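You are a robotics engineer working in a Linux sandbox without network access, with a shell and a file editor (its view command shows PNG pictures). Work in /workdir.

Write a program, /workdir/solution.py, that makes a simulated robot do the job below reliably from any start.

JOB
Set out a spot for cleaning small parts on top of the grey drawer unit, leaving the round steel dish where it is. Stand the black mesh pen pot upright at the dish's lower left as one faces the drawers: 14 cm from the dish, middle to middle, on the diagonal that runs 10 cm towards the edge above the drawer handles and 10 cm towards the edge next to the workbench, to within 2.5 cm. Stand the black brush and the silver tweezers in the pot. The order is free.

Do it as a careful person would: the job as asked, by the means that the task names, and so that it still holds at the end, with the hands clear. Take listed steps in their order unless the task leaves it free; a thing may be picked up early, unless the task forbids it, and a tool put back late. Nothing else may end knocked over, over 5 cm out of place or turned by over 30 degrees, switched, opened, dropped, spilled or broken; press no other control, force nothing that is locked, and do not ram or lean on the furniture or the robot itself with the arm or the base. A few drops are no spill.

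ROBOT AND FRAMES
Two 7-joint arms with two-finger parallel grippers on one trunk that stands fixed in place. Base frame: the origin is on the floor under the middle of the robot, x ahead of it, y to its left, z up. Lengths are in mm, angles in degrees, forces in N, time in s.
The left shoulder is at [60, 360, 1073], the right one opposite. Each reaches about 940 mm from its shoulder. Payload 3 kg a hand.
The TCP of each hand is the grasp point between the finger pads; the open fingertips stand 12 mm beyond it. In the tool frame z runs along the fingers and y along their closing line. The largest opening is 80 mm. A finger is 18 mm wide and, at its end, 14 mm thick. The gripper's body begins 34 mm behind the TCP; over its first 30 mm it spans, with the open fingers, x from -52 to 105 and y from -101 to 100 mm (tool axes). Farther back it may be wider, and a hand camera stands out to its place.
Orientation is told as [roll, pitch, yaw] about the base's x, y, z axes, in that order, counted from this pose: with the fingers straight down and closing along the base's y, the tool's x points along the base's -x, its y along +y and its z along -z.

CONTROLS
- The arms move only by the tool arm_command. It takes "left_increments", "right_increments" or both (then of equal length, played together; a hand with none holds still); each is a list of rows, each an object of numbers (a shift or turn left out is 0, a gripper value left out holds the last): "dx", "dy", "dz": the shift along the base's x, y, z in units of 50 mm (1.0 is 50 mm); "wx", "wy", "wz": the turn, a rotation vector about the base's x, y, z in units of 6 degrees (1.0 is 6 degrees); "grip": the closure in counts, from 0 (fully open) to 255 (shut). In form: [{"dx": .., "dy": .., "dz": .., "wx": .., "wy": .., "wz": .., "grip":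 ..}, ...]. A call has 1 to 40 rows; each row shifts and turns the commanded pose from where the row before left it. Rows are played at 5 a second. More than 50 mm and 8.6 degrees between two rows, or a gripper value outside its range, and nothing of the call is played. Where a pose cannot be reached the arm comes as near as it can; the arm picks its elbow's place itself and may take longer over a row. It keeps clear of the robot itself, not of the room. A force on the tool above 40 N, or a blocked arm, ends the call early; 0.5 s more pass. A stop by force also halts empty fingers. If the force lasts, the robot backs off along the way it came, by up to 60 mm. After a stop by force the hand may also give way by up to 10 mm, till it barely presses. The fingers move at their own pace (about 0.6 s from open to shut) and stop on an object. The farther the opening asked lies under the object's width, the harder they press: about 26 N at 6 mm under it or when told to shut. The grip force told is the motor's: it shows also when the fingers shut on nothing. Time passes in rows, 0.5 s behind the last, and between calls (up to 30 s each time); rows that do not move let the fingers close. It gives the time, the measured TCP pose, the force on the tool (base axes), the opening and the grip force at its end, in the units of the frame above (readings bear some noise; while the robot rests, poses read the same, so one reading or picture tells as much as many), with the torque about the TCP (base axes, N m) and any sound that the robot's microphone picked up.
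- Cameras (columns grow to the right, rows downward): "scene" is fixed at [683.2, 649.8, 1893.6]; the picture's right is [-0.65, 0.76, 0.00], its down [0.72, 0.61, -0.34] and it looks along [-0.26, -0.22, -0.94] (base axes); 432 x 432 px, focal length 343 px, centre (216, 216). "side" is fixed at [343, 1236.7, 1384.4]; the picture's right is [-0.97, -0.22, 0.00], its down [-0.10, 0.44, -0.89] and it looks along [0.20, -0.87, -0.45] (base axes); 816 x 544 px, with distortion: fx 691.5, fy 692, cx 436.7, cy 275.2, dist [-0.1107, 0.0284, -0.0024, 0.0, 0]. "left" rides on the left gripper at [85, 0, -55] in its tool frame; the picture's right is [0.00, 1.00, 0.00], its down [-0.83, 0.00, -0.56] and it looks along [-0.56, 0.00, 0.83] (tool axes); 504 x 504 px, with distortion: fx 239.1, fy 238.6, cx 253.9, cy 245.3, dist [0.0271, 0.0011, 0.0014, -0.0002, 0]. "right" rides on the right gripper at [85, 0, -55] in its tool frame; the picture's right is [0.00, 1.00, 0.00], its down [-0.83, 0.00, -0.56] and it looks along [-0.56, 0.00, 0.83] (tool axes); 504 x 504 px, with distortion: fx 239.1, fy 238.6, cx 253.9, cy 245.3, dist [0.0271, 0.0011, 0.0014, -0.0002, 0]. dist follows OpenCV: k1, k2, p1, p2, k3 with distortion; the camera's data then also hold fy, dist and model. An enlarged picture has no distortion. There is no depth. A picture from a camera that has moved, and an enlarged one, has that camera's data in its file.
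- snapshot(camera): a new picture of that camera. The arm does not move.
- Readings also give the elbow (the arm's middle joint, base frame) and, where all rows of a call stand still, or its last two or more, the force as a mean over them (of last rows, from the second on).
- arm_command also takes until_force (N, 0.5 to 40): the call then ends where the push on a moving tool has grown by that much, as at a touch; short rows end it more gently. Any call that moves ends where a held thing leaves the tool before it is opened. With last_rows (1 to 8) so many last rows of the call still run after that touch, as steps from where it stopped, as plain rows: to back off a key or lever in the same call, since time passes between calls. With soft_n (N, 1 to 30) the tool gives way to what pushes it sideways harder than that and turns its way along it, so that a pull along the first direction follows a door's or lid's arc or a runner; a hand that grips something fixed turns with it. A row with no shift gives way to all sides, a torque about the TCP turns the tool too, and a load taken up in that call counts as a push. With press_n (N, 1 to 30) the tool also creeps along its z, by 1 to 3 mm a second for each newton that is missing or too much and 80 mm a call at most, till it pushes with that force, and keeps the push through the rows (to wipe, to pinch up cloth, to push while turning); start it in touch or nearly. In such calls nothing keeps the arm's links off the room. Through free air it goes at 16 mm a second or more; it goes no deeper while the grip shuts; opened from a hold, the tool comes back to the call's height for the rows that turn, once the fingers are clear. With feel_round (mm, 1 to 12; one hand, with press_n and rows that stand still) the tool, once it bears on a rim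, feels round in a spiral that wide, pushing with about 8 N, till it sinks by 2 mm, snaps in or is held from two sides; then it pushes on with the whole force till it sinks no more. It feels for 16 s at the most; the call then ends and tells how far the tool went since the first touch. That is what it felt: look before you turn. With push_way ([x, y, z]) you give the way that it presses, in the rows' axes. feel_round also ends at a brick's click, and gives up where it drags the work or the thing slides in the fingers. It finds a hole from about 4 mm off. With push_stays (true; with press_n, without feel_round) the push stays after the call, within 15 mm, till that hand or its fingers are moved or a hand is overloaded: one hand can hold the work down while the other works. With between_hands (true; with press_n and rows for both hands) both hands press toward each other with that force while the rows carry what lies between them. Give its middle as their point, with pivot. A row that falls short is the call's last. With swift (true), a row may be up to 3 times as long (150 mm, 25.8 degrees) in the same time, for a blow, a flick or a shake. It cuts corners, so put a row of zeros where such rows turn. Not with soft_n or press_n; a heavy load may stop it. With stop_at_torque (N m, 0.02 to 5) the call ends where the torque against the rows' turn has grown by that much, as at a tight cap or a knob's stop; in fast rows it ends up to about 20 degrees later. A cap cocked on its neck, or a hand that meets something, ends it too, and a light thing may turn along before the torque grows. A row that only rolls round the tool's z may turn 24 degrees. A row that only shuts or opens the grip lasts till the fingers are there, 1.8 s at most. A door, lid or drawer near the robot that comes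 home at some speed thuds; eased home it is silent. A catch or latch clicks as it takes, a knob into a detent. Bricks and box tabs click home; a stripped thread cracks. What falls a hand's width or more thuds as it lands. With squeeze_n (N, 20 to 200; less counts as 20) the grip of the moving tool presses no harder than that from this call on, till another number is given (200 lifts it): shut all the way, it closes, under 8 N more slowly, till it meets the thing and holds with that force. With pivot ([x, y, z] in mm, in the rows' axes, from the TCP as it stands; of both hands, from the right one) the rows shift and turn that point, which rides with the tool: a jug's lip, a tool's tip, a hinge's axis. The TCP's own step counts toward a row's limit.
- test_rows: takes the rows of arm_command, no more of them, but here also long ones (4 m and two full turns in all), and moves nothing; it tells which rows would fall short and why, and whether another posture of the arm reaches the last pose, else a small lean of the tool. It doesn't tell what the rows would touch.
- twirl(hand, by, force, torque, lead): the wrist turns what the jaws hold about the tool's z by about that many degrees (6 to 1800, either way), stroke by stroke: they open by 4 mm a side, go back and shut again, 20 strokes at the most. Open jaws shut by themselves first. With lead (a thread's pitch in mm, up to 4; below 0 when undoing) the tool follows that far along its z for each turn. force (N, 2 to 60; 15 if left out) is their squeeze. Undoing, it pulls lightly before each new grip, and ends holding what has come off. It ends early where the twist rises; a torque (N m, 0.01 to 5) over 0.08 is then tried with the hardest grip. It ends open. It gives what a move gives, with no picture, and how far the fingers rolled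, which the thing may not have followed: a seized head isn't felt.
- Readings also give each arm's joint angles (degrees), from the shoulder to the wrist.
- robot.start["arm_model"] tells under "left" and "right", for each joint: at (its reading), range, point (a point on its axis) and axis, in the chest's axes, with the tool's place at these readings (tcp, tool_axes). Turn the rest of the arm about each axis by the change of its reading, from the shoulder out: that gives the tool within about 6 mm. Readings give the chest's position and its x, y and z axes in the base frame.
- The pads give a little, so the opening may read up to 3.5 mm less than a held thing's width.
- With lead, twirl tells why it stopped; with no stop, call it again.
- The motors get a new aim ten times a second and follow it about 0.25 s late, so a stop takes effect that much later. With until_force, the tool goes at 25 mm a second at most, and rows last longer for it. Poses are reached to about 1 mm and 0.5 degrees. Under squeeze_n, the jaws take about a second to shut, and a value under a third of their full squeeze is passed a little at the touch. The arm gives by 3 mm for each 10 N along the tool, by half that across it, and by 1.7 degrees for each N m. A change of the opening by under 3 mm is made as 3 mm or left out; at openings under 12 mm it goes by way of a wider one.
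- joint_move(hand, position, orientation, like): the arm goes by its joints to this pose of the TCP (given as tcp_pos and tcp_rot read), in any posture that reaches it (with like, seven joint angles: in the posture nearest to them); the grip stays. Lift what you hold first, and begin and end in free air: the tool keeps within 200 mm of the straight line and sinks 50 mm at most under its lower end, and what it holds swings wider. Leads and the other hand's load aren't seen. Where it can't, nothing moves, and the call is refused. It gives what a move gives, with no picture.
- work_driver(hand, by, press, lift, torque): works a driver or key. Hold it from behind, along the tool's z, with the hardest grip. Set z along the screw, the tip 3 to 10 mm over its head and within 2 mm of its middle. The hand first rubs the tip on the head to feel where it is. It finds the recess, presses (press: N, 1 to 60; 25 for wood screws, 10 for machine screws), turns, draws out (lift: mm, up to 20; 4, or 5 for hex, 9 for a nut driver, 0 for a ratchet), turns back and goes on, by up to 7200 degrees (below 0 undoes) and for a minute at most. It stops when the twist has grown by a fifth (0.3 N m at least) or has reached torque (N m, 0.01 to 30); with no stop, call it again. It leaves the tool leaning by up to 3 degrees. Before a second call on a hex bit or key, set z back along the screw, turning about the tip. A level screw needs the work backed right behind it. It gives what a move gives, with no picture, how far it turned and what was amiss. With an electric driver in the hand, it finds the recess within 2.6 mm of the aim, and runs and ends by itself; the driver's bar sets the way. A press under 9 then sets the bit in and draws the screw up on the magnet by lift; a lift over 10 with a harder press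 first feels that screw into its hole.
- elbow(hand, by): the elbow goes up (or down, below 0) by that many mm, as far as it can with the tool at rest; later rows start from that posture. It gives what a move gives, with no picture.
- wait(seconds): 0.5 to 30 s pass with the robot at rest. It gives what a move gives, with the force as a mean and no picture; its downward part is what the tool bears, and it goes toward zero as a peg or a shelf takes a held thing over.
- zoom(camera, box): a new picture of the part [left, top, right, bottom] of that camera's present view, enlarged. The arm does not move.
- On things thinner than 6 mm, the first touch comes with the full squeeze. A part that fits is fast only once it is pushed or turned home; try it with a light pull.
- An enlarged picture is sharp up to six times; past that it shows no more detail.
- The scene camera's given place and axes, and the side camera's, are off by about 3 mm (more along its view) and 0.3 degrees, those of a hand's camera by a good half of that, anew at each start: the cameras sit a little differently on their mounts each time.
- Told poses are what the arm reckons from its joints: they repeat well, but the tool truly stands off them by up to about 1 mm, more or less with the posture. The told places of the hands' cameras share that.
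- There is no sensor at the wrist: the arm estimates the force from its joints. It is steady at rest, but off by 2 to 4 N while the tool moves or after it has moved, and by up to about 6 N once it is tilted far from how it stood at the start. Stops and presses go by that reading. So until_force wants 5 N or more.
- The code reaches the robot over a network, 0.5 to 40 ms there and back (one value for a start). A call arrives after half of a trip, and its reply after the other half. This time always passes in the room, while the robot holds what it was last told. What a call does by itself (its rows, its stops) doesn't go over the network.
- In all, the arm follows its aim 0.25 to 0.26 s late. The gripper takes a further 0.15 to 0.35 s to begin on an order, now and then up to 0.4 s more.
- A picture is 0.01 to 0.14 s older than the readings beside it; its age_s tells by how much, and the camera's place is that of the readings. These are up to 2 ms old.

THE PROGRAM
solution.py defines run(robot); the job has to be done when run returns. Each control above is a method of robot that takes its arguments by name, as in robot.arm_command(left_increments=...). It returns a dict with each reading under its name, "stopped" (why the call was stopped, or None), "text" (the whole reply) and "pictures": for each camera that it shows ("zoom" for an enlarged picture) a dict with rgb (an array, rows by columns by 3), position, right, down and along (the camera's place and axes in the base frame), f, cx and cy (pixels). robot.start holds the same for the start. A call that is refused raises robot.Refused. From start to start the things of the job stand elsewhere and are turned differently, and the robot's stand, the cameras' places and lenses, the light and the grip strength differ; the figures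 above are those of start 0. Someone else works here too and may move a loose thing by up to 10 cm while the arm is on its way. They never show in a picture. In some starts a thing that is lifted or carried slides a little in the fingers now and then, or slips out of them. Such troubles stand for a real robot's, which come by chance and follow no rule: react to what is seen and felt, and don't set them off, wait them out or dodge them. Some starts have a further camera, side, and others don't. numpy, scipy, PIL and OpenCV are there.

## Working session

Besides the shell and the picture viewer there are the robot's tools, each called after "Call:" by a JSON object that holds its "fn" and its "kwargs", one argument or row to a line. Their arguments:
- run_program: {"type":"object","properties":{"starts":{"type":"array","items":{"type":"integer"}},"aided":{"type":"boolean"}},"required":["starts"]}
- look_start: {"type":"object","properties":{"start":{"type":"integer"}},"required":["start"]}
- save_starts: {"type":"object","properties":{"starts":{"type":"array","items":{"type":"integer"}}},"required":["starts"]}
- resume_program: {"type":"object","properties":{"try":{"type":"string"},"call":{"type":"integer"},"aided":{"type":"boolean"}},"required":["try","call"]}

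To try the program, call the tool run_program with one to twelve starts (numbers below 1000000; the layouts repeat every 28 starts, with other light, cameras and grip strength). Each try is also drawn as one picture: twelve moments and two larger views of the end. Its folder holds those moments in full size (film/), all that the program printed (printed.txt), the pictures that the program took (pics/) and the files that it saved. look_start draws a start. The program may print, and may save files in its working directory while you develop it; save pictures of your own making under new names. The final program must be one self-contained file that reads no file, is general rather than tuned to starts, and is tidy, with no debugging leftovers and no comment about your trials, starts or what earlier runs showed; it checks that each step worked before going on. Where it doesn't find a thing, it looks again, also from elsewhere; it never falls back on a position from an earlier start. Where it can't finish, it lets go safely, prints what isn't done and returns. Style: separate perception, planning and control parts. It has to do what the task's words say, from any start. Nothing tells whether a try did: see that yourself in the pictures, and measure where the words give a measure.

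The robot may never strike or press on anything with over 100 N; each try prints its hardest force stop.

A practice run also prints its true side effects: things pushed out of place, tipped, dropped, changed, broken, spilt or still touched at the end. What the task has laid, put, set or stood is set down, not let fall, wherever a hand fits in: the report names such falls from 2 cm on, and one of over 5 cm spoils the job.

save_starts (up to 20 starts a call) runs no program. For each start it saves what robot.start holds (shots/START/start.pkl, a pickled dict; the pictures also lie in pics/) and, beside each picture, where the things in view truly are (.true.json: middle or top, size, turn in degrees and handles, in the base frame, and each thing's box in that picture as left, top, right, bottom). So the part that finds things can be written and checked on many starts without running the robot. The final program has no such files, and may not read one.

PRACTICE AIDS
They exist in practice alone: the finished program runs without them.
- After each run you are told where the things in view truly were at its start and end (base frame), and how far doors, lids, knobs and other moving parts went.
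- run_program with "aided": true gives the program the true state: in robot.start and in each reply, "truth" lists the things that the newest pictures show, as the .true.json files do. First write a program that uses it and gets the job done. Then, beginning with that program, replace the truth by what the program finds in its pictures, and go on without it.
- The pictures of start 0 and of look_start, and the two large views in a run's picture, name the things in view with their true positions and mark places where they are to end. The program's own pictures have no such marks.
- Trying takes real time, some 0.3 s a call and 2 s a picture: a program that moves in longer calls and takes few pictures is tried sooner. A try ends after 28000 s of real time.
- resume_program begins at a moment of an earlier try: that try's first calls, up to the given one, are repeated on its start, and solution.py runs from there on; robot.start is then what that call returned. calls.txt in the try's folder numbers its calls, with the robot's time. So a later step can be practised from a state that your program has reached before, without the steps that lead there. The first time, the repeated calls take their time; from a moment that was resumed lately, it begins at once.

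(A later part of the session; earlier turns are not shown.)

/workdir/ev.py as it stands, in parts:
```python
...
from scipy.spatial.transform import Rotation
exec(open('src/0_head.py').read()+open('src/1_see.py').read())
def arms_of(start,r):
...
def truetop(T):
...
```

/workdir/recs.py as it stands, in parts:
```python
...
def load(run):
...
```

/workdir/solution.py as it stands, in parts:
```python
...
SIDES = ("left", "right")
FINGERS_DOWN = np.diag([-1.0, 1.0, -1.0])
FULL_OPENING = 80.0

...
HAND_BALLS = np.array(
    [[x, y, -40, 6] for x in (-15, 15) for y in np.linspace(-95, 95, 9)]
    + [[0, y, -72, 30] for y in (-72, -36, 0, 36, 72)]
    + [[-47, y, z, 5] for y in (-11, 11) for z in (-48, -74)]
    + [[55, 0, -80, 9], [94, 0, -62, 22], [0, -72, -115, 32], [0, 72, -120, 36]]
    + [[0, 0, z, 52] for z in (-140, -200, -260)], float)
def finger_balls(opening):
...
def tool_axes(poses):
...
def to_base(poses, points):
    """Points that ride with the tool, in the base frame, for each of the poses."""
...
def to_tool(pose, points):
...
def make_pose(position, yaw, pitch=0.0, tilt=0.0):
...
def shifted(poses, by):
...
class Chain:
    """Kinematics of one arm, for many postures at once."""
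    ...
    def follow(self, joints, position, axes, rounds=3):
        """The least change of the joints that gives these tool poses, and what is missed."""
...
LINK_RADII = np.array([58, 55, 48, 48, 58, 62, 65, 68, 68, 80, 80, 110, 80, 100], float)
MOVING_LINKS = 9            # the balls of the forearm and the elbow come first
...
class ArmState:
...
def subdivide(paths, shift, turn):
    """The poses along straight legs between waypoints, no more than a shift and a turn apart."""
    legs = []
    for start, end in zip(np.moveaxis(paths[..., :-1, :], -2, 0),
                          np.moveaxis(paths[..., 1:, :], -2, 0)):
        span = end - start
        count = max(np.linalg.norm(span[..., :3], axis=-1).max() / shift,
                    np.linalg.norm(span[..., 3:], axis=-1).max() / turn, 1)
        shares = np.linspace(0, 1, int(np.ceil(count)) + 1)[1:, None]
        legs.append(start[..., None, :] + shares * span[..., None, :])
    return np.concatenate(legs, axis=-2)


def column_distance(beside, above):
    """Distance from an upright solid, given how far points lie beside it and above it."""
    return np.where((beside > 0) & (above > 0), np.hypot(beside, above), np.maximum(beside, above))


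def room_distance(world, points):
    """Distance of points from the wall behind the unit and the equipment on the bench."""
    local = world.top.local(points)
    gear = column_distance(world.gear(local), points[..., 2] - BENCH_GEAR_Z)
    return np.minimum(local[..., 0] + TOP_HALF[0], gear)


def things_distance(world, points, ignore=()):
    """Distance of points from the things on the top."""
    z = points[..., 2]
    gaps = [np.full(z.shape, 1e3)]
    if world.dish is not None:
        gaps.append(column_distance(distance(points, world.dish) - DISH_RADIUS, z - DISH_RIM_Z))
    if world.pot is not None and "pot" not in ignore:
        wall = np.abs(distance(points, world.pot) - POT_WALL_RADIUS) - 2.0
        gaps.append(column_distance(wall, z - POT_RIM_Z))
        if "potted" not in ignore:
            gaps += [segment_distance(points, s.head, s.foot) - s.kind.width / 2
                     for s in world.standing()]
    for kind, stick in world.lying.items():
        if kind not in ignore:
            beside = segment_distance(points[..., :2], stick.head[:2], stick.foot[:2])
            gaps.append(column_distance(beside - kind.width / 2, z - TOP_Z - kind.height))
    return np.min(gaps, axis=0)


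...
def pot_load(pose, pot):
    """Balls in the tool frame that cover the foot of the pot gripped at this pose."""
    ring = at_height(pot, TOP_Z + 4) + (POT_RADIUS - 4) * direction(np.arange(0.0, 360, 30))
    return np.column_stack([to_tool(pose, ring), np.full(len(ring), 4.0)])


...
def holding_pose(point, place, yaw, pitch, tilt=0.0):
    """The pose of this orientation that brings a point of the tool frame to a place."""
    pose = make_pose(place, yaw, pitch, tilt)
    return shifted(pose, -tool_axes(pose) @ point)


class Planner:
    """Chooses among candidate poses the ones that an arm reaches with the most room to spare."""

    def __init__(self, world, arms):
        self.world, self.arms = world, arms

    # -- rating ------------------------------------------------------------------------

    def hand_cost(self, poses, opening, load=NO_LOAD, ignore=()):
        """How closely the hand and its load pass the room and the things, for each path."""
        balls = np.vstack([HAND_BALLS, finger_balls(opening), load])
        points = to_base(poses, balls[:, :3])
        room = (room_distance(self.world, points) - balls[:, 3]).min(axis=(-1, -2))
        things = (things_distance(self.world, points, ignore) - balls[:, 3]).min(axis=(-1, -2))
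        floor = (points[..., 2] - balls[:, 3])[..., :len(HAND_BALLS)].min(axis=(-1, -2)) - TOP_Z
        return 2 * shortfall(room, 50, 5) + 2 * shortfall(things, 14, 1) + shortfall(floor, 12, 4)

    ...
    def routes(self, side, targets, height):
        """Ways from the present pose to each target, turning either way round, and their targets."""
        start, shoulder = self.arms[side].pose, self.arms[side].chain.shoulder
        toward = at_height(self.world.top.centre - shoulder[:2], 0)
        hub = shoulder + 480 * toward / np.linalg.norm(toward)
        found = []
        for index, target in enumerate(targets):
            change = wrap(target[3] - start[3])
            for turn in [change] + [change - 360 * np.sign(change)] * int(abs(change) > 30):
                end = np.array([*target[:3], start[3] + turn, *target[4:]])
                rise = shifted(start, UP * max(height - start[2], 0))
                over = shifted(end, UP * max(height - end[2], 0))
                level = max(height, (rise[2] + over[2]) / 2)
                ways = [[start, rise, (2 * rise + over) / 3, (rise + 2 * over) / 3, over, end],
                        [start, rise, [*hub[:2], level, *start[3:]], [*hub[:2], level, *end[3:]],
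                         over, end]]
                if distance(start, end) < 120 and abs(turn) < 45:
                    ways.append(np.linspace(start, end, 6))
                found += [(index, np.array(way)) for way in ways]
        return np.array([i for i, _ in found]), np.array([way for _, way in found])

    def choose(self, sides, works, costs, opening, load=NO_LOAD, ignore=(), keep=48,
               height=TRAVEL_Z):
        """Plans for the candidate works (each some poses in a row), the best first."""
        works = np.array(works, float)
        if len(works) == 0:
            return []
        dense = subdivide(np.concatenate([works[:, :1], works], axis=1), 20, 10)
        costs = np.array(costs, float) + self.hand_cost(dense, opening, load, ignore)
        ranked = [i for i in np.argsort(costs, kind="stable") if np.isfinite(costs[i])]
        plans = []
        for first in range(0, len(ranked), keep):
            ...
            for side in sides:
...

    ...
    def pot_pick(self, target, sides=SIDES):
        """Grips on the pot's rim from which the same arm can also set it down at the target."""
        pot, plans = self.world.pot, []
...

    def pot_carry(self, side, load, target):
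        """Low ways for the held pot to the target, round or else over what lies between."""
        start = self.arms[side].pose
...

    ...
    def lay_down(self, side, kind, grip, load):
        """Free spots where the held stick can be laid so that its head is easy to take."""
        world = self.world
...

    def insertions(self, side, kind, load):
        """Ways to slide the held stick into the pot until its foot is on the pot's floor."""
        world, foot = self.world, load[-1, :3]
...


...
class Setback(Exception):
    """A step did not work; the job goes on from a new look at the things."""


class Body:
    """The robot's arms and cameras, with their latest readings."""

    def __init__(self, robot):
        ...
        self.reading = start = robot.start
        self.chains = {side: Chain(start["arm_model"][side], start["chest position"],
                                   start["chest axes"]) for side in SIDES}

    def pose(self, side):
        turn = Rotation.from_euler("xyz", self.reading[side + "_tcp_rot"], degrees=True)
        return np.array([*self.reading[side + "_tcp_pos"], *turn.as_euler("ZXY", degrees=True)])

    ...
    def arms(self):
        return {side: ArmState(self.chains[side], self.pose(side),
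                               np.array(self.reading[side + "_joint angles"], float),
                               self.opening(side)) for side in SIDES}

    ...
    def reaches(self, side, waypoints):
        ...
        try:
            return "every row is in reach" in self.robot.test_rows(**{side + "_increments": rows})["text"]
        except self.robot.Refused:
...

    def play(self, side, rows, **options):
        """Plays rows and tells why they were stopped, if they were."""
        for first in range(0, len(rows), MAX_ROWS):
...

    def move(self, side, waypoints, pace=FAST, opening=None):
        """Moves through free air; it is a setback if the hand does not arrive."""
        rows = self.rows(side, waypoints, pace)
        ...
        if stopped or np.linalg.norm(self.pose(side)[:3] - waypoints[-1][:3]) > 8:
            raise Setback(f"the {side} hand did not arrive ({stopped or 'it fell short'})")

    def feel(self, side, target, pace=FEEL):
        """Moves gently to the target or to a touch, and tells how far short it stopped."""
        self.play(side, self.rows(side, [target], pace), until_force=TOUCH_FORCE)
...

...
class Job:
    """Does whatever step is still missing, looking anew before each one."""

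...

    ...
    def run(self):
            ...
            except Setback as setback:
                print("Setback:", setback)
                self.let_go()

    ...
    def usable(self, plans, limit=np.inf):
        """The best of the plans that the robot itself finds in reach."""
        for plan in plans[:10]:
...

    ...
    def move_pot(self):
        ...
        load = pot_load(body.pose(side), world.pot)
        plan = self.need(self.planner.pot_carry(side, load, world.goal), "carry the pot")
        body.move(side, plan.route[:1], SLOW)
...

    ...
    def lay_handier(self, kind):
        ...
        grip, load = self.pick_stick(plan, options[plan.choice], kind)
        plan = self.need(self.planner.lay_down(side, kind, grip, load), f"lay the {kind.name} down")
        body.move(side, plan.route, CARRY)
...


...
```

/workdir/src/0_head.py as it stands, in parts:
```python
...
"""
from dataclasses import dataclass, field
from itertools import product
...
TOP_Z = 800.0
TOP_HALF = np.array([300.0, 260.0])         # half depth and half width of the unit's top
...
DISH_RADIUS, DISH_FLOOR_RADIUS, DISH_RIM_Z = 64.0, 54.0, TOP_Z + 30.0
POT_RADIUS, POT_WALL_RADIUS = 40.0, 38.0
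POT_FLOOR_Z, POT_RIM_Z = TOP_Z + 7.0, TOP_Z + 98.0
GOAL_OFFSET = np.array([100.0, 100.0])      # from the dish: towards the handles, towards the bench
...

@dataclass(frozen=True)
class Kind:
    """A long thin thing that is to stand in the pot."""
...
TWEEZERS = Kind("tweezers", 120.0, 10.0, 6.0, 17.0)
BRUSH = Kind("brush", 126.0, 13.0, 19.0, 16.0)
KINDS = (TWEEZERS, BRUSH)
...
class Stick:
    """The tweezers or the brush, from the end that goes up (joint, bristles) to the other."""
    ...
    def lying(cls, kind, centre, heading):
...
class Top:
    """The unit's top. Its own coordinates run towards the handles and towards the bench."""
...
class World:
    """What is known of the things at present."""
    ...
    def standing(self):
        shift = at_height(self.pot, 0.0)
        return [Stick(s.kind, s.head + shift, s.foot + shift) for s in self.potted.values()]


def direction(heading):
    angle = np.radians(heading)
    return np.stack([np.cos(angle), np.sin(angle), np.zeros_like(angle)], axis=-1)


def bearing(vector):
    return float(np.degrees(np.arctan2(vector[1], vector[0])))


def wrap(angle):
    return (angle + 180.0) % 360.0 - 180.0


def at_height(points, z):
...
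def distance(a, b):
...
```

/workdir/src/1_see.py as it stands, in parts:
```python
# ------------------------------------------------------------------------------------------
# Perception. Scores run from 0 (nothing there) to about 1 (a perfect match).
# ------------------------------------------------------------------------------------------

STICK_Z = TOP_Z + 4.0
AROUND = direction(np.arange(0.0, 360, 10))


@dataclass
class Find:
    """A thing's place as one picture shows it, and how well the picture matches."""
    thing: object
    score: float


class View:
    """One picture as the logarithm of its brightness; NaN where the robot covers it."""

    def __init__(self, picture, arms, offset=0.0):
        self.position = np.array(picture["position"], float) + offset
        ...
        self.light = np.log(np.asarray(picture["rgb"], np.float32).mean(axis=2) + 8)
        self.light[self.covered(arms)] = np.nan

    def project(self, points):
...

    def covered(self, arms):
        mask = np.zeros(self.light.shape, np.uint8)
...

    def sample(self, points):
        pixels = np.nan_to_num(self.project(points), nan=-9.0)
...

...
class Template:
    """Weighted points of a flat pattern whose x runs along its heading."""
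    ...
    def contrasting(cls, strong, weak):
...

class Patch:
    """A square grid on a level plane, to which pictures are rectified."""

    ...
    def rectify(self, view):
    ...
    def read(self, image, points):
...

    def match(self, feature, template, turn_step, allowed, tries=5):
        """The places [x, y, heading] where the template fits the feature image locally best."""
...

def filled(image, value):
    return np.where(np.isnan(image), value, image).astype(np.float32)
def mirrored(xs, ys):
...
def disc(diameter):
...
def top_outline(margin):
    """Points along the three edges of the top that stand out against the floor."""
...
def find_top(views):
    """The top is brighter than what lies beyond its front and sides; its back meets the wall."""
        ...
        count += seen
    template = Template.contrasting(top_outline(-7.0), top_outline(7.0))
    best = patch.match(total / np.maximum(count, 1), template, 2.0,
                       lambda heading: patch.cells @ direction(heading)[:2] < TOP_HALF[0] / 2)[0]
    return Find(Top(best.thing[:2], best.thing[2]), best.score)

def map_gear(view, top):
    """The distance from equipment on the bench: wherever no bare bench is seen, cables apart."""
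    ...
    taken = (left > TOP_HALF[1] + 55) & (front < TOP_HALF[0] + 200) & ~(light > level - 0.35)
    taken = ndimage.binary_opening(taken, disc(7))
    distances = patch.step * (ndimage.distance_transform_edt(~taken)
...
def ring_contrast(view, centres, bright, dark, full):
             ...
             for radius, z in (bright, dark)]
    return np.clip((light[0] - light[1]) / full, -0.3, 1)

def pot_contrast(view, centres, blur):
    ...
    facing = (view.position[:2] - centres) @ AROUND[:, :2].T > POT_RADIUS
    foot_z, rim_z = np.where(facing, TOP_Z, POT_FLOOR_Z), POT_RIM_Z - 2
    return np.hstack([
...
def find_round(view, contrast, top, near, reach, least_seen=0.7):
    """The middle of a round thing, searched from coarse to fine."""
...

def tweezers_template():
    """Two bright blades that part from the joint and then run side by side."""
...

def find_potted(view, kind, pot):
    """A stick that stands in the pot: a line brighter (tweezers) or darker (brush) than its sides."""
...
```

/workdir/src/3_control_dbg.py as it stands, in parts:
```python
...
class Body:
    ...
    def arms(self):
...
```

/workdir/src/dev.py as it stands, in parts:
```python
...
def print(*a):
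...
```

View /workdir/view/a.png

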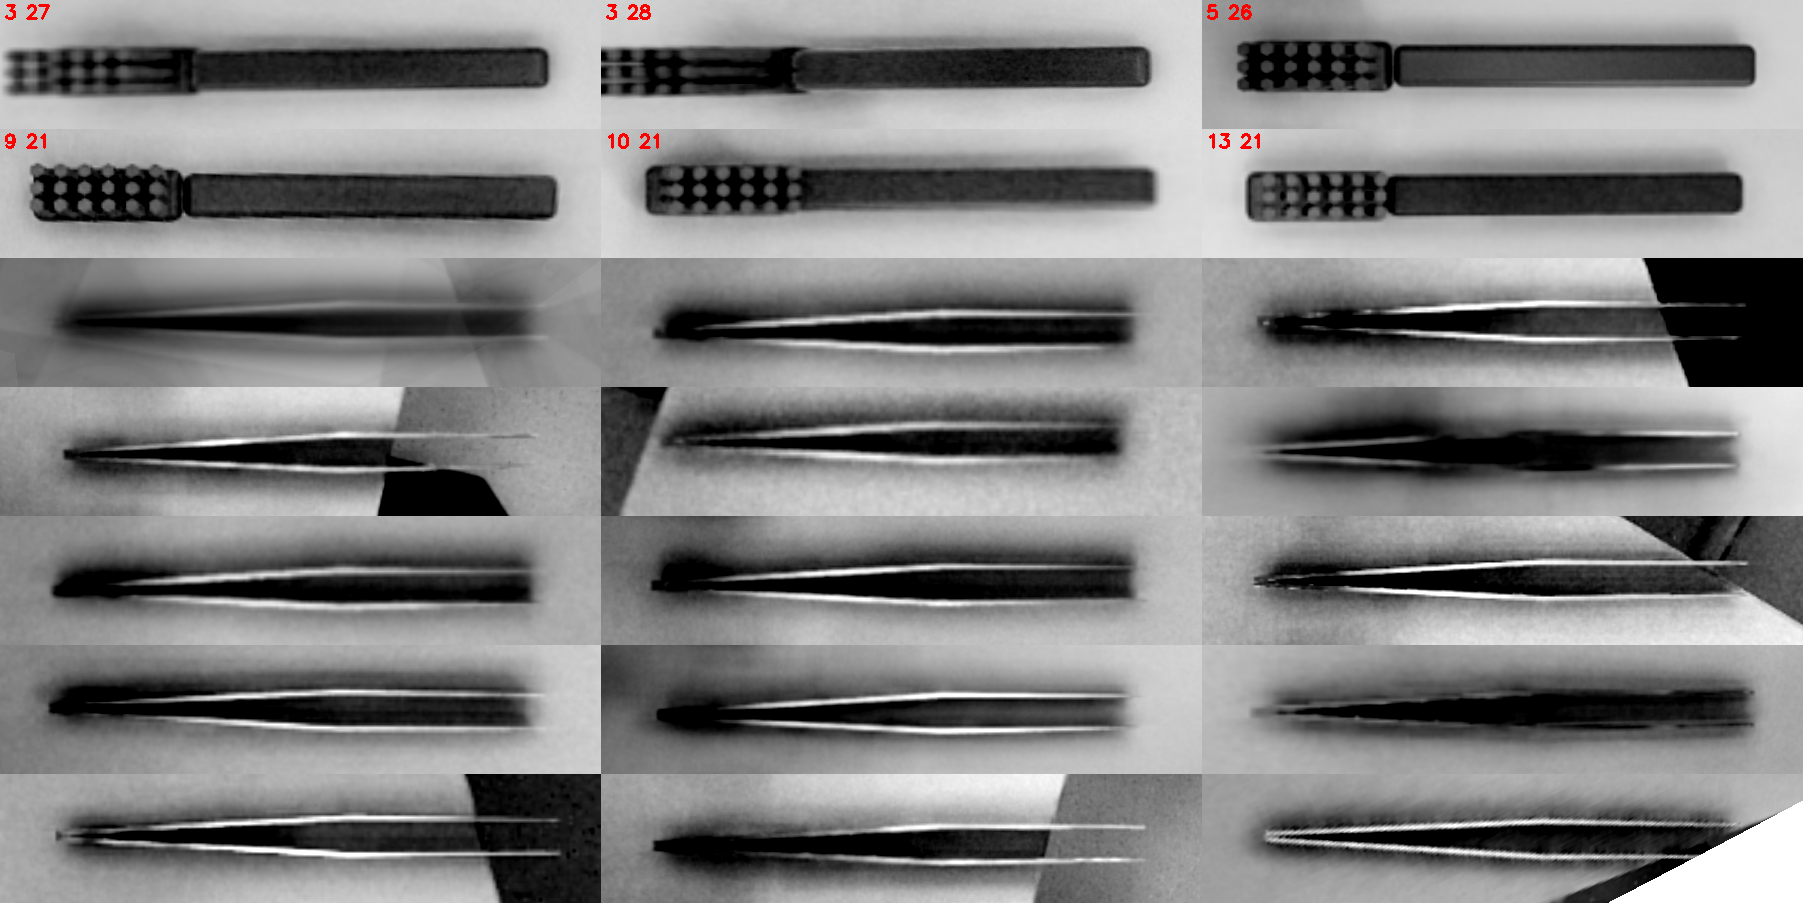

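```bash
cd /workdir && python - <<'E'
s=open('src/1_see.py').read()
a=s.index('    def covered(self, arms):');b=s.index('    def sample(self, points):')
s=s[:a]+'''    def without(self, outlines):
        """The picture less what lies in or behind the hulls of these sets of points."""
        mask = np.zeros(self.light.shape, np.uint8)
        for outline in outlines:
            pixels = self.project(outline)
            pixels = pixels[np.isfinite(pixels[:, 0])]
            if len(pixels) > 2:
                cv2.fillConvexPoly(mask, cv2.convexHull(np.round(pixels).astype(np.int32)), 1)
        view = copy(self)
        view.light = np.where(cv2.dilate(mask, disc(5)) > 0, np.nan, self.light)
        return view

'''+s[b:]
s=s.replace('''    """One picture as the logarithm of its brightness; NaN where the robot covers it."""

    def __init__(self, picture, arms, offset=0.0):''','''    """One picture as the logarithm of its brightness; NaN stands for what is not seen."""

    def __init__(self, picture, offset=0.0):''')
s=s.replace("        self.light[self.covered(arms)] = np.nan\n","")
a=s.index('@dataclass\nclass Template');b=s.index('class Patch:')
s=s[:a]+'''class Layer:
    """A feature image and the points of a pattern (x along its heading) where it is high or low."""

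    def __init__(self, feature, high, low, weight=1.0):
        self.soft, self.sharp = (cv2.GaussianBlur(feature.astype(np.float32), (0, 0), blur)
                                 for blur in (1.0, 0.5))
        self.points = np.vstack([high, low])
        self.weights = weight * np.repeat([1 / len(high), -1 / len(low)], [len(high), len(low)])

    def turned(self, heading):
        return self.points @ direction(np.array([heading, heading + 90]))[:, :2]

    def response(self, heading, step):
        indices = np.round(self.turned(heading) / step).astype(int)
        half = np.abs(indices).max(axis=0)
        kernel = np.zeros(2 * half + 1, np.float32)
        np.add.at(kernel, tuple((indices + half).T), self.weights)
        return cv2.filter2D(self.soft, -1, kernel, borderType=cv2.BORDER_REPLICATE)


'''+s[b:]
a=s.index('    def match(self');b=s.index('def filled(')
s=s[:a]+'''    def match(self, layers, headings, allowed, tries=6):
        """The place [x, y, heading] where the layers' pattern fits best."""
        peaks = []
        for heading in headings:
            response = sum(layer.response(heading, self.step) for layer in layers)
            response = np.where(allowed(heading), response, -1)
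            best = np.unravel_index(response.argmax(), response.shape)
            peaks.append((response[best], *self.cells[best], heading))

        def misfit(place):
            return -sum(self.read(layer.sharp, place[:2] + layer.turned(place[2])) @ layer.weights
                        for layer in layers)

        spread = np.vstack([np.zeros(3), np.diag([2 * self.step, 2 * self.step, 1.5])])
        fits = [optimize.minimize(misfit, peak[1:], method="Nelder-Mead",
                                  options={"initial_simplex": peak[1:] + spread, "xatol": 0.1})
                for peak in np.array(sorted(peaks, reverse=True)[:tries])]
        best = min(fits, key=lambda fit: fit.fun)
        return Find(best.x, -best.fun)


'''+s[b:]
a=s.index('    template = Template.contrasting(top_outline');b=s.index('    return Find(Top(')
s=s[:a]+'''    edges = Layer(total / np.maximum(count, 1), top_outline(-7.0), top_outline(7.0))
    best = patch.match([edges], np.arange(0.0, 360, 2),
                       lambda heading: patch.cells @ direction(heading)[:2] < TOP_HALF[0] / 2)
'''+s[b:]
s=s.replace("np.where(facing, TOP_Z, POT_FLOOR_Z), POT_RIM_Z - 2","np.where(facing, TOP_Z + 1, POT_BAND_Z), POT_RIM_Z - 2")
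s=s.replace("/ full, -0.3, 1)","/ full, -0.6, 1)")
a=s.index('def tweezers_template');b=s.index('def find_potted')
s=s[:a]+'''def tweezers_layers(light, seen, on_top):
    """Two blades that part from the joint, often bright, with a shadow between them."""
    xs = np.arange(-56.0, 59, 2)
    gap = np.interp(xs, [-61, 12, 61], [0.5, 4.4, 4.0])
    beyond = np.arange(64.0, 74, 2)
    ridges = np.clip(cv2.morphologyEx(light, cv2.MORPH_TOPHAT, disc(5)) / 0.1, 0, 1)
    shadow = np.clip(cv2.morphologyEx(light, cv2.MORPH_BLACKHAT, disc(17)) / 0.3, 0, 1)
    between = np.vstack([mirrored(xs, 0.0), mirrored(xs, np.maximum(gap - 2.5, 0))])
    ends = [mirrored(-beyond, y) for y in (0.5, 1.5)] + [mirrored(beyond - 2, y) for y in (0.5, 4)]
    return [Layer(np.where(seen, ridges, 0.2), mirrored(xs, gap),
                  np.vstack([mirrored(xs, gap + 3), mirrored(xs[gap > 3], 0.5)]), 0.6),
            Layer(np.where(on_top, shadow, 0.3), between,
                  np.vstack([mirrored(xs, gap + 6), *ends]), 0.6)]


def brush_layers(light, on_top):
    """A dark bar."""
    xs, beyond = np.arange(-61.0, 62, 2), np.array([-70.0, -67, -64.5, 64.5, 67, 70])
    dark = np.clip(cv2.morphologyEx(light, cv2.MORPH_BLACKHAT, disc(27)) / 0.6, 0, 1)
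    around = [mirrored(xs, y) for y in (8, 11)] + [mirrored(beyond, y) for y in (1, 2.5, 4)]
    return [Layer(np.where(on_top, dark, 0.5), np.vstack([mirrored(xs, y) for y in (1.5, 4)]),
                  np.vstack(around))]


def find_stick(view, kind, top, near, reach):
    """The tweezers or the brush, lying with its middle within reach of a point."""
    patch = Patch(near, reach + 80, 1.0, STICK_Z)
    light, inset = patch.rectify(view), top.inset(patch.cells)
    seen = np.isfinite(light)
    allowed = (inset > 0) & (np.abs(patch.cells - near).max(axis=-1) <= reach)
    if not (seen & allowed).any():
        return Find(None, 0.0)
    nearest = ndimage.distance_transform_edt(~seen, return_distances=False, return_indices=True)
    light, on_top = light[tuple(nearest)].astype(np.float32), seen & (inset > 0)
    if kind is TWEEZERS:
        best = patch.match(tweezers_layers(light, seen, on_top), np.arange(0.0, 360, 4),
                           lambda _: allowed)
        return Find(Stick.lying(kind, best.thing[:2], best.thing[2]), best.score)
    best = patch.match(brush_layers(light, on_top), np.arange(0.0, 180, 6), lambda _: allowed)
    return Find(oriented_brush(view, top, best.thing[:2], best.thing[2]), best.score)


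def oriented_brush(view, top, centre, heading):
    """The brush with its tufted end as the head, placed by the end of its flat handle."""
    along, across = np.arange(-90.0, 90.1, 0.5), np.arange(-12.0, 12.1, 0.5)
    points = at_height(centre, STICK_Z) + along[:, None, None] * direction(heading) \\
        + across[:, None] * direction(heading + 90)
    light = view.sample(points)
    soft = ndimage.gaussian_filter(light, 1.2)
    rough = np.minimum(np.abs(np.roll(soft, 2, 0) - np.roll(soft, -3, 0)), 0.2)
    rough = rough[:, np.abs(across) < 7].mean(axis=1) + 0.004
    tufts = np.nan_to_num(np.log(rough / np.median(rough[np.abs(along) < 20]) / 1.6))
    if (tufts * np.sign(along))[(np.abs(along) > 30) & (np.abs(along) < 57)].sum() > 0:
        heading, light, points = heading + 180, light[::-1], points[::-1]
    handle = light[:, np.abs(across) < 3].mean(axis=1)
    rise = np.nan_to_num(np.roll(handle, -3) - np.roll(handle, 3))
    rise[(along < 45) | (along > 88) | (top.inset(points[:, 0]) < 5)] = 0
    shift = along[rise.argmax()] - BRUSH.length / 2 if rise.max() > 0.35 else 0.0
    return Stick.lying(BRUSH, centre + shift * direction(heading)[:2], heading)


'''+s[b:]
open('src/1_see.py','w').write(s)
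h=open('src/0_head.py').read()
h=h.replace("from dataclasses import","from copy import copy\nfrom dataclasses import")
h=h.replace("POT_FLOOR_Z, POT_RIM_Z = TOP_Z + 7.0, TOP_Z + 98.0","POT_FLOOR_Z, POT_BAND_Z, POT_RIM_Z = TOP_Z + 7.0, TOP_Z + 12.0, TOP_Z + 98.0")
h=h.replace('''        return [Stick(s.kind, s.head + shift, s.foot + shift) for s in self.potted.values()]
''','''        return [Stick(s.kind, s.head + shift, s.foot + shift) for s in self.potted.values()]

    def outlines(self, but):
        """Sets of points whose hulls cover the things in a picture, one stick left out."""
        ring = direction(np.arange(0.0, 360, 20))
        parts = [np.vstack([at_height(end, z) + 12 * ring for end in (stick.head, stick.foot)
                            for z in (TOP_Z, TOP_Z + kind.height)])
                 for kind, stick in self.lying.items() if kind is not but]
        for centre, radius, rim_z in ((self.dish, DISH_RADIUS, DISH_RIM_Z),
                                      (self.pot, POT_RADIUS, POT_RIM_Z)):
            if centre is not None:
                parts.append(np.vstack([at_height(centre, z) + (radius + 3) * ring
                                        for z in (TOP_Z, rim_z)]))
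        return parts
''')
open('src/0_head.py','w').write(h)
e=open('ev.py').read()+'''
_V=View
def view_of(pic,arms): return _V(pic).without([o for a in arms.values() for o in a.outlines()])
def trueworld(TT):
    w=World(truetop(TT))
    if 'steel parts dish' in TT: w.dish=np.array(TT['steel parts dish']['centre'][:2])
    w.pot=np.array(TT['pen pot']['centre'][:2])
    for k,n in((TWEEZERS,'tweezers'),(BRUSH,'antistatic brush')):
        t=TT[n]
        if t['centre'][2]<812: w.lying[k]=Stick.lying(k,t['centre'][:2],t['yaw']+(180 if k is BRUSH else 0))
    return w
'''
open('ev.py','w').write(e)
E
cat > t12.py <<'E'
from ev import *
import pickle,collections
cv2.setNumThreads(1)
C=pickle.load(open('cache.pkl','rb'));K={k.name:k for k in KINDS}[sys.argv[1]];R=collections.defaultdict(list);t0=time.time()
for run,i,cam,k,pic,c,h,st,rd,TT in C:
    if k!=K.name: continue
    w=trueworld(TT);V=view_of(pic,arms_of(st,rd)).without(w.outlines(K));tr=w.lying[K]
    vis=np.isfinite(V.sample(tr.points(20))).mean()
    f=find_stick(V,K,w.top,c[:2]+[13,-21],60);e=f.thing.centre-tr.centre
    R[cam].append((round(float(f.score),2),round(float(e@tr.axis),1),round(float(e@direction(tr.heading+90)),1),round(wrap(f.thing.heading-tr.heading),1),run[4:],i,round(float(vis),2)))
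    if len(sys.argv)>2 and len(R[cam])%2:
        f=find_stick(V.without(w.outlines(None)),K,w.top,c[:2],150);R['neg'+cam].append((round(float(f.score),2),0,0,0,run[4:],i,0))
for k,v in sorted(R.items()):
    print(k,len(v),'score',np.percentile([x[0] for x in v],[0,10,50,90,100]).round(2))
    if k[:3]=='neg': print('   top',sorted(v)[-4:])
    else:
        print('   low',sorted(v)[:4]);print('   err',sorted(v,key=lambda x:-sum(abs(a) for a in x[1:-3]))[:5], 'mean',np.mean([x[1:-3] for x in v],axis=0).round(1),np.std([x[1:-3] for x in v],axis=0).round(1))
print(time.time()-t0)
E
python t12.py tweezers n > /tmp/p.txt 2>&1 & python t12.py brush n > /tmp/d.txt 2>&1; wait; cat /tmp/p.txt /tmp/d.txt
```

```text
hand 42 score [0.66 0.68 0.79 0.86 0.92]
   low [(0.66, -4.5, 0.4, -0.6, 'start3', 18, 1.0), (0.66, -4.2, 3.3, -0.4, 'start2', 5, 1.0), (0.68, -6.8, 0.7, -0.6, 'start3', 17, 1.0), (0.68, -4.2, 1.6, -0.6, 'start10', 12, 1.0)]
   err [(0.89, -7.7, 1.2, -0.1, 'start8', 12, 1.0), (0.68, -6.8, 0.7, -0.6, 'start3', 17, 1.0), (0.77, -7.4, -0.5, 0.2, 'start9', 11, 1.0), (0.66, -4.2, 3.3, -0.4, 'start2', 5, 1.0), (0.81, -5.4, -2.1, -0.1, 'start8', 21, 1.0)] mean [-3.7  0.3 -0. ] [2.1 1.2 0.4]
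neghand 21 score [0.1  0.11 0.14 0.31 0.45]
   top [(0.25, 0, 0, 0, 'start13', 11, 0), (0.31, 0, 0, 0, 'start8', 12, 0), (0.39, 0, 0, 0, 'start5', 11, 0), (0.45, 0, 0, 0, 'start4', 11, 0)]
negzoom 9 score [0.11 0.11 0.12 0.18 0.19]
   top [(0.12, 0, 0, 0, 'start4', 16, 0), (0.12, 0, 0, 0, 'start8', 3, 0), (0.18, 0, 0, 0, 'start6', 4, 0), (0.19, 0, 0, 0, 'start11', 3, 0)]
zoom 17 score [0.67 0.7  0.77 0.84 0.88]
   low [(0.67, -5.7, 5.4, 0.5, 'start13', 4, 1.0), (0.69, -1.2, -1.9, -0.1, 'start9', 3, 1.0), (0.7, 2.2, 3.4, 0.3, 'start11', 3, 1.0), (0.71, -2.7, 2.2, -0.1, 'start2', 1, 1.0)]
   err [(0.88, -6.0, 6.0, 0.1, 'start4', 16, 1.0), (0.71, 4.3, 7.3, -0.2, 'start0', 4, 1.0), (0.75, -7.0, 4.6, 0.2, 'start6', 4, 1.0), (0.67, -5.7, 5.4, 0.5, 'start13', 4, 1.0), (0.79, 3.8, 7.5, -0.2, 'start3', 3, 1.0)] mean [-0.7  1.6  0. ] [3.7 4.  0.3]
94.47443628311157
hand 49 score [0.67 0.72 0.76 0.81 0.82]
   low [(0.67, 1.6, 1.3, 1.0, 'start9', 21, 1.0), (0.68, 3.5, 1.6, 0.5, 'start9', 22, 1.0), (0.69, 0.6, -2.1, -0.5, 'start10', 21, 1.0), (0.71, 2.2, -1.0, -1.0, 'start2', 21, 1.0)]
   err [(0.79, -4.1, -2.1, 0.3, 'start8', 32, 1.0), (0.75, -3.6, -2.3, -0.0, 'start8', 31, 1.0), (0.68, 3.5, 1.6, 0.5, 'start9', 22, 1.0), (0.8, 4.4, 0.2, 0.4, 'start6', 26, 1.0), (0.82, -3.4, -0.1, -1.2, 'start13', 26, 1.0)] mean [ 0.2 -0.2 -0.3] [1.8 0.9 0.5]
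neghand 25 score [0.21 0.23 0.24 0.24 0.25]
   top [(0.24, 0, 0, 0, 'start5', 26, 0), (0.24, 0, 0, 0, 'start6', 32, 0), (0.24, 0, 0, 0, 'start7', 34, 0), (0.25, 0, 0, 0, 'start8', 31, 0)]
negzoom 11 score [0.22 0.23 0.23 0.24 0.24]
   top [(0.24, 0, 0, 0, 'start3', 4, 0), (0.24, 0, 0, 0, 'start3', 37, 0), (0.24, 0, 0, 0, 'start5', 4, 0), (0.24, 0, 0, 0, 'start6', 1, 0)]
zoom 21 score [0.43 0.74 0.82 0.84 0.85]
   low [(0.43, 1.9, 4.0, 179.6, 'start10', 2, 1.0), (0.73, 3.5, 8.2, -1.1, 'start5', 4, 1.0), (0.74, 3.3, 8.7, -0.9, 'start5', 24, 1.0), (0.75, 1.4, 6.3, 0.3, 'start6', 1, 1.0)]
   err [(0.43, 1.9, 4.0, 179.6, 'start10', 2, 1.0), (0.74, 3.3, 8.7, -0.9, 'start5', 24, 1.0), (0.73, 3.5, 8.2, -1.1, 'start5', 4, 1.0), (0.84, -8.5, -3.0, -0.4, 'start3', 37, 1.0), (0.84, -7.5, -4.0, 0.0, 'start3', 32, 1.0)] mean [-0.8  1.7  8.4] [ 3.9  4.6 38.3]
29.173388242721558
```

```bash
cd /workdir && python - <<'E'
s=open('src/1_see.py').read()
s=s.replace('''    xs = np.arange(-56.0, 59, 2)
    gap = np.interp(xs, [-61, 12, 61], [0.5, 4.4, 4.0])
    beyond = np.arange(64.0, 74, 2)
''','''    xs, beyond = np.arange(-59.0, 56, 2), np.arange(63.0, 73, 2)
    gap = np.interp(xs, [-63, 9, 60], [0.5, 4.4, 4.0])
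''').replace("[mirrored(-beyond, y) for y in (0.5, 1.5)] + [mirrored(beyond - 2, y) for y in (0.5, 4)]","[mirrored(-beyond - 4, y) for y in (0.5, 1.5)] + [mirrored(beyond - 4, y) for y in (0.5, 4)]")
open('src/1_see.py','w').write(s)
E
cat > t13.py <<'E'
from ev import *
import collections
from mont import mont,lab
R=collections.defaultdict(list);A=[];t0=time.time()
for run in sys.argv[1:] or data.RUNS:
    d=recs.load(run);TT={};done=set()
    for r in d['recs'][::-1]: TT.update({t['name']:t for t in r['truth']})
    for i,r in enumerate(d['recs']):
        TT.update({t['name']:t for t in r['truth']})
        if not r['zoom']: continue
        V=view_of(r['pic'],arms_of(d['start'],r['reading']));w=trueworld(TT)
        if not np.isfinite(V.sample(np.vstack([at_height(w.pot,z)+AROUND*38 for z in(800,898)]))).all():continue
        ins={k:TT[n]['centre'][2]>830 and distance(TT[n]['centre'],w.pot)<40 for k,n in((TWEEZERS,'tweezers'),(BRUSH,'antistatic brush'))}
        key=(tuple(w.pot//5),*ins.values())
        if key in done: continue
        done.add(key)
        pot=find_round(V,pot_contrast,w.top,w.pot,20).thing
        for k,n in((TWEEZERS,'tweezers'),(BRUSH,'antistatic brush')):
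            f=find_potted(V,k,pot);e=distance(f.thing.centre+at_height(w.pot,0),TT[n]['centre']) if ins[k] else 0
            R[k.name,bool(ins[k]),bool(ins[TWEEZERS if k is BRUSH else BRUSH])].append((round(float(f.score),2),round(float(e)),run[9:]+'.'+str(i)))
for k,v in sorted(R.items()): print(k,len(v),sorted(v,reverse=not k[1])[:7], 'med',np.median([x[0] for x in v]))
print(time.time()-t0)
E
python t13.py
```

```text
('brush', False, False) 29 [(0.84, 0, '2.3'), (0.67, 0, '8.10'), (0.66, 0, '5.10'), (0.64, 0, '0.3'), (0.62, 0, '2.10'), (0.57, 0, '9.3'), (0.57, 0, '8.3')] med 0.49
('brush', False, True) 17 [(1.0, 0, '5.20'), (1.0, 0, '2.20'), (0.99, 0, '0.26'), (0.97, 0, '3.26'), (0.93, 0, '6.20'), (0.89, 0, '10.20'), (0.88, 0, '11.20')] med 0.81
('brush', True, True) 11 [(0.87, 23, '0.36'), (0.94, 6, '1.41'), (1.0, 17, '8.40'), (1.0, 25, '13.40'), (1.0, 26, '6.40'), (1.0, 27, '7.42'), (1.0, 29, '4.42')] med 1.0
('tweezers', False, False) 29 [(0.64, 0, '2.3'), (0.57, 0, '0.3'), (0.55, 0, '0.10'), (0.54, 0, '8.10'), (0.52, 0, '9.3'), (0.51, 0, '7.3'), (0.5, 0, '5.10')] med 0.39
('tweezers', True, False) 17 [(0.54, 9, '9.20'), (0.62, 11, '2.20'), (0.66, 15, '0.26'), (0.68, 14, '8.30'), (0.85, 14, '13.20'), (0.85, 30, '1.42'), (0.87, 4, '3.26')] med 0.9
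('tweezers', True, True) 11 [(0.73, 1, '0.36'), (0.79, 33, '8.40'), (0.8, 35, '3.47'), (0.84, 26, '1.41'), (0.86, 32, '13.40'), (0.87, 18, '7.42'), (0.87, 30, '5.34')] med 0.87
18.105937719345093
```

```bash
cd /workdir && python - <<'E'
s=open('src/1_see.py').read()
a=s.index('def find_potted')
s=s[:a]+'''def mouth_picture(view, pot):
    """What is seen through the pot's mouth, against the brightness of the top around it."""
    patch = Patch(pot, 60.0, 1.0, POT_RIM_Z)
    light, radius = patch.rectify(view), distance(patch.cells, pot)
    light = ndimage.gaussian_filter(light, 1.3)
    return np.where(radius < POT_WALL_RADIUS - 4, light - np.nanmedian(light[radius > 50]), np.nan)


def newcomer_area(before, after, kind):
    """The area of the pot's mouth that has turned brighter (tweezers) or darker (brush)."""
    sign = 1 if kind is TWEEZERS else -1
    reference = ndimage.maximum_filter(filled(sign * before, 9), 4)
    return int((sign * after - reference > 0.1).sum())


'''
open('src/1_see.py','w').write(s)
E
cat > t13.py <<'E'
from ev import *
import collections
from mont import mont,lab
R=collections.defaultdict(list);A=[];t0=time.time()
for run in sys.argv[1:] or data.RUNS:
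    d=recs.load(run);TT={};prev=None
    for r in d['recs'][::-1]: TT.update({t['name']:t for t in r['truth']})
    for i,r in enumerate(d['recs']):
        TT.update({t['name']:t for t in r['truth']})
        if not r['zoom']: continue
        V=view_of(r['pic'],arms_of(d['start'],r['reading']));w=trueworld(TT)
        if not np.isfinite(V.sample(np.vstack([at_height(w.pot,z)+AROUND*38 for z in(800,898)]))).all():continue
        ins={k:TT[n]['centre'][2]>830 and distance(TT[n]['centre'],w.pot)<40 for k,n in((TWEEZERS,'tweezers'),(BRUSH,'antistatic brush'))}
        pot=find_round(V,pot_contrast,w.top,w.pot,20).thing;m=mouth_picture(V,pot)
        if prev and distance(prev[0],w.pot)<10:
            for k in KINDS: R[k.name,bool(ins[k] and not prev[2][k])].append((newcomer_area(prev[1],m,k),run[9:]+'.'+str(i)))
        prev=(w.pot,m,ins)
for k,v in sorted(R.items()): print(k,len(v),sorted(v,reverse=not k[1])[:9], 'med',np.median([x[0] for x in v]))
E
python t13.py
```

```text
('brush', False) 42 [(423, '7.26'), (395, '1.25'), (321, '2.20'), (288, '6.20'), (284, '10.20'), (268, '11.20'), (264, '4.26'), (228, '5.20'), (223, '9.20')] med 0.0
('brush', True) 11 [(536, '7.42'), (591, '5.34'), (803, '8.40'), (825, '6.40'), (939, '13.40'), (948, '4.42'), (978, '0.36'), (1001, '11.30'), (1002, '1.41')] med 948.0
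('tweezers', False) 39 [(95, '8.40'), (39, '0.36'), (34, '5.34'), (13, '1.36'), (4, '4.42'), (1, '11.30'), (0, '9.26'), (0, '8.20'), (0, '7.42')] med 0.0
('tweezers', True) 14 [(18, '9.20'), (62, '1.20'), (82, '13.20'), (104, '1.25'), (104, '4.26'), (119, '8.30'), (137, '7.26'), (165, '2.20'), (167, '10.20')] med 151.0
```

```bash
cd /workdir && mkdir -p old && cp -r src old/src_v1 && cat > src/0_head.py <<'E'
"""Stand the pen pot beside the steel dish, then stand the tweezers and the brush in it.

Perception finds the unit's top and the things on it by matching their shapes in pictures.
Planning rates whole hand paths for reach and clearance. Control plays the chosen paths,
checks each step and repeats what did not work. Lengths are in mm, angles in degrees.
"""
from collections import Counter
from copy import copy
from dataclasses import dataclass, field, replace
from functools import cache, partial
from itertools import product

import cv2
import numpy as np
from scipy import ndimage, optimize
from scipy.spatial.transform import Rotation

# ------------------------------------------------------------------------------------------
# The things and the job
# ------------------------------------------------------------------------------------------

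TOP_Z = 800.0
TOP_HALF = np.array([300.0, 260.0])         # half depth and half width of the unit's top
WALL_GAP = 15.0                             # at least this much lies between the top and the wall
BENCH_GEAR_Z = TOP_Z + 200.0                # equipment on the workbench reaches this high
DISH_FLOOR_RADIUS, POT_WALL_RADIUS = 54.0, 38.0
POT_FLOOR_Z, POT_BAND_Z = TOP_Z + 7.0, TOP_Z + 12.0
GOAL_OFFSET = np.array([100.0, 100.0])      # from the dish: towards the handles, towards the bench
GOAL_TOLERANCE = 25.0
UP = np.array([0.0, 0.0, 1.0])


@dataclass(frozen=True)
class Round:
    """A round thing that stands on the top."""
    name: str
    radius: float
    rim_z: float


@dataclass(frozen=True)
class Kind:
    """A long thin thing that is to stand in the pot."""
    name: str
    length: float
    width: float
    height: float
    grip_at: float                          # from the end that goes up


DISH = Round("dish", 64.0, TOP_Z + 30.0)
POT = Round("pot", 40.0, TOP_Z + 98.0)
TWEEZERS = Kind("tweezers", 120.0, 10.0, 6.0, 17.0)
BRUSH = Kind("brush", 126.0, 13.0, 19.0, 16.0)
KINDS = (TWEEZERS, BRUSH)


@dataclass
class Stick:
    """The tweezers or the brush, from the end that goes up (joint, bristles) to the other."""
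    kind: Kind
    head: np.ndarray
    foot: np.ndarray

    @classmethod
    def lying(cls, kind, centre, heading):
        middle, half = at_height(centre, TOP_Z + 3.0), direction(heading) * kind.length / 2
        return cls(kind, middle - half, middle + half)

    @property
    def centre(self):
        return (self.head + self.foot)[:2] / 2

    @property
    def axis(self):
        return (self.foot - self.head) / np.linalg.norm(self.foot - self.head)

    @property
    def heading(self):
        return bearing(self.axis)

    def points(self, count=9):
        return np.linspace(self.head, self.foot, count)

    def __add__(self, shift):
        return Stick(self.kind, self.head + at_height(shift, 0), self.foot + at_height(shift, 0))


@dataclass
class Top:
    """The unit's top. Its own coordinates run towards the handles and towards the bench."""
    centre: np.ndarray
    heading: float

    @property
    def axes(self):
        return direction(np.array([self.heading, self.heading - 90]))[:, :2]

    def local(self, points):
        return (np.asarray(points)[..., :2] - self.centre) @ self.axes.T

    def base(self, local):
        return self.centre + np.asarray(local) @ self.axes

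    def inset(self, points):
        """How far the points lie inside the top's edge."""
        return (TOP_HALF - np.abs(self.local(points))).min(axis=-1)


@dataclass
class World:
    """What is known of the things at present."""
    top: Top
    gear: object                                # distance from the equipment on the bench
    places: dict = field(default_factory=dict)  # Round -> its middle, Kind -> Stick on the top
    potted: dict = field(default_factory=dict)  # Kind -> Stick, relative to the pot's axis

    @property
    def dish(self):
        return self.places.get(DISH)

    @property
    def pot(self):
        return self.places.get(POT)

    @property
    def goal(self):
        return self.dish + GOAL_OFFSET @ self.top.axes

    @property
    def lying(self):
        return [self.places[kind] for kind in KINDS if kind in self.places]

    @property
    def standing(self):
        return [stick + self.pot for stick in self.potted.values()]

    def outlines(self, but):
        """Sets of points whose hulls cover the things in a picture, one thing left out."""
        ring, parts = direction(np.arange(0.0, 360, 20)), []
        for thing, place in self.places.items():
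            if thing is but:
                continue
            if thing in KINDS:
                ends = product((place.head, place.foot), (TOP_Z, TOP_Z + thing.height))
                parts.append(np.vstack([at_height(end, z) + 12 * ring for end, z in ends]))
            else:
                parts.append(np.vstack([at_height(place, z) + (thing.radius + 3) * ring
                                        for z in (TOP_Z, thing.rim_z)]))
        return parts


def middle_of(place):
    return place.centre if isinstance(place, Stick) else place


def direction(heading):
    angle = np.radians(heading)
    return np.stack([np.cos(angle), np.sin(angle), np.zeros_like(angle)], axis=-1)


def bearing(vector):
    return float(np.degrees(np.arctan2(vector[1], vector[0])))


def wrap(angle):
    return (angle + 180.0) % 360.0 - 180.0


def at_height(points, z):
    flat = np.asarray(points, float)[..., :2]
    return np.concatenate([flat, np.full(flat.shape[:-1] + (1,), float(z))], axis=-1)


def distance(a, b):
    return np.linalg.norm(np.asarray(a)[..., :2] - np.asarray(b)[..., :2], axis=-1)


def segment_distance(points, start, end):
    span = end - start
    share = np.clip((points - start) @ span / max(span @ span, 1e-9), 0, 1)
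    return np.linalg.norm(points - start - share[..., None] * span, axis=-1)


E
python - <<'E'
s=open('/workdir/old/src_v1/0_head.py').read()
a=s.index("# ------------------------------------------------------------------------------------------\n# The robot's geometry")
open('/workdir/src/0_head.py','a').write(s[a:])
s=open('/workdir/src/1_see.py').read()
for a,b in (('POT_RADIUS','POT.radius'),('POT_RIM_Z','POT.rim_z'),('DISH_RADIUS','DISH.radius'),('DISH_RIM_Z','DISH.rim_z')): s=s.replace(a,b)
a=s.index('def newcomer_area')
s=s[:a]+'''def changed_area(before, after):
    """The area of the pot's mouth that has turned clearly brighter or darker."""
    return sum(int((sign * after - ndimage.maximum_filter(filled(sign * before, 9), 4) > 0.1).sum())
               for sign in (1, -1))


def find_thing(view, thing, world, near, reach):
    """The place of a thing whose middle lies within reach of a point, or None."""
    if thing in KINDS:
        found = find_stick(view.without(world.outlines(thing)), thing, world.top, near, reach)
    else:
        contrast = pot_contrast if thing is POT else dish_contrast
        found = find_round(view, contrast, world.top, near, reach)
    return found.place if found.score > ENOUGH else None


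class Eyes:
    """Takes the pictures, and keeps what is known of the things up to date."""

    def __init__(self, body):
        self.body = body
        self.scene = View(body.robot.start["pictures"]["scene"])
        self.offset = np.zeros(3)           # the scene camera's error, as a hand camera shows it
        self.aligned = False
        self.mouth = None

    def view(self, picture, offset=0.0):
        arms = self.body.arms().values()
        return View(picture, offset).without([part for arm in arms for part in arm.outlines()])

    def snapshot(self, camera):
        return self.view(self.body.snapshot(camera), self.offset * (camera == "scene"))

    def zoom(self, centre, reach):
        """The scene camera's enlarged view of things whose middle is within reach of a point."""
        ring = np.vstack([at_height(centre, z) + (reach + out) * AROUND
                          for z, out in ((TOP_Z, 75), (POT.rim_z, 45))])
        pixels, limits = self.scene.project(ring - self.offset), self.scene.light.shape[::-1]
        size = int(min(np.ptp(pixels, axis=0).max(), *limits))
        corner = np.clip((pixels.min(axis=0) + pixels.max(axis=0) - size) / 2, 0,
                         np.subtract(limits, size)).astype(int)
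        return self.view(self.body.zoom("scene", [*corner, *(corner + size)]), self.offset)

    def find_room(self, views):
        """The top and the bench's equipment in these views, the first from above; or None."""
        found = find_top(views)
        return World(found.place, map_gear(views[0], found.place)) if found.score > 0.4 else None

    def survey(self, world, things):
        """Finds the things with the scene camera, and tells which it could not."""
        zoom = cache(lambda x, y, reach: self.zoom((x, y), reach))
        known = {thing: world.places.pop(thing) for thing in things if thing in world.places}
        tiles = [(world.top.base(spot), 135.0) for spot in product((200, 0, -200), (0, 175, -175))]
        for thing in things:
            areas = [(middle_of(known[thing]), CLOSE)] if thing in known else []
            for centre, reach in areas + (tiles if thing in KINDS else [(world.top.centre, 400.0)]):
                place = find_thing(zoom(*centre, reach), thing, world, centre, reach)
                if place is not None and distance(middle_of(place), centre) > CLOSE / 2:
                    centre, reach = middle_of(place), CLOSE
                    place = find_thing(zoom(*centre, reach), thing, world, centre, reach)
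                if place is not None:
                    world.places[thing] = place
                    if thing is POT:
                        self.mouth = mouth_picture(zoom(*centre, reach), place)
                    break
        return [thing for thing in things if thing not in world.places]

    def search(self, side, world, things, spot):
        """Finds the things round a spot with a hand camera, and tells which it could not."""
        view = self.snapshot(side)
        for thing in things:
            place = find_thing(view, thing, world, spot, 190.0)
            if place is not None:
                world.places[thing] = place
        return [thing for thing in things if thing not in world.places]

    def refine(self, side, world, thing):
        """Measures a thing from close by, and tells whether it is still where it was."""
        view, known = self.snapshot(side), world.places[thing]
        points = known.points(20) if thing in KINDS else at_height(known, TOP_Z) + thing.radius * AROUND
        if np.isfinite(view.without(world.outlines(thing)).sample(points)).mean() < 0.85:
            return True
        place = find_thing(view, thing, world, middle_of(known), 25.0)
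        if place is None:
            return False
        shift = middle_of(place) - middle_of(known)
        turn = abs(wrap(place.heading - known.heading)) if thing in KINDS else 0.0
        stayed = np.linalg.norm(shift) < 16 and turn < 8
        if stayed and not self.aligned:
            self.aligned, self.offset = True, at_height(shift, 0)
            world.places = {other: there + shift for other, there in world.places.items()}
        world.places[thing] = place
        return stayed

    def rim_below(self, side, world):
        """The pot's middle, from as much of its rim as a hand over its mouth can see; or None."""
        found = find_round(self.snapshot(side), pot_contrast, world.top, world.pot, 10.0, 0.15)
        return found.place if found.score > ENOUGH else None

    def glance(self, world, thing):
        """Measures a thing anew with the scene camera, if the arms leave it in sight."""
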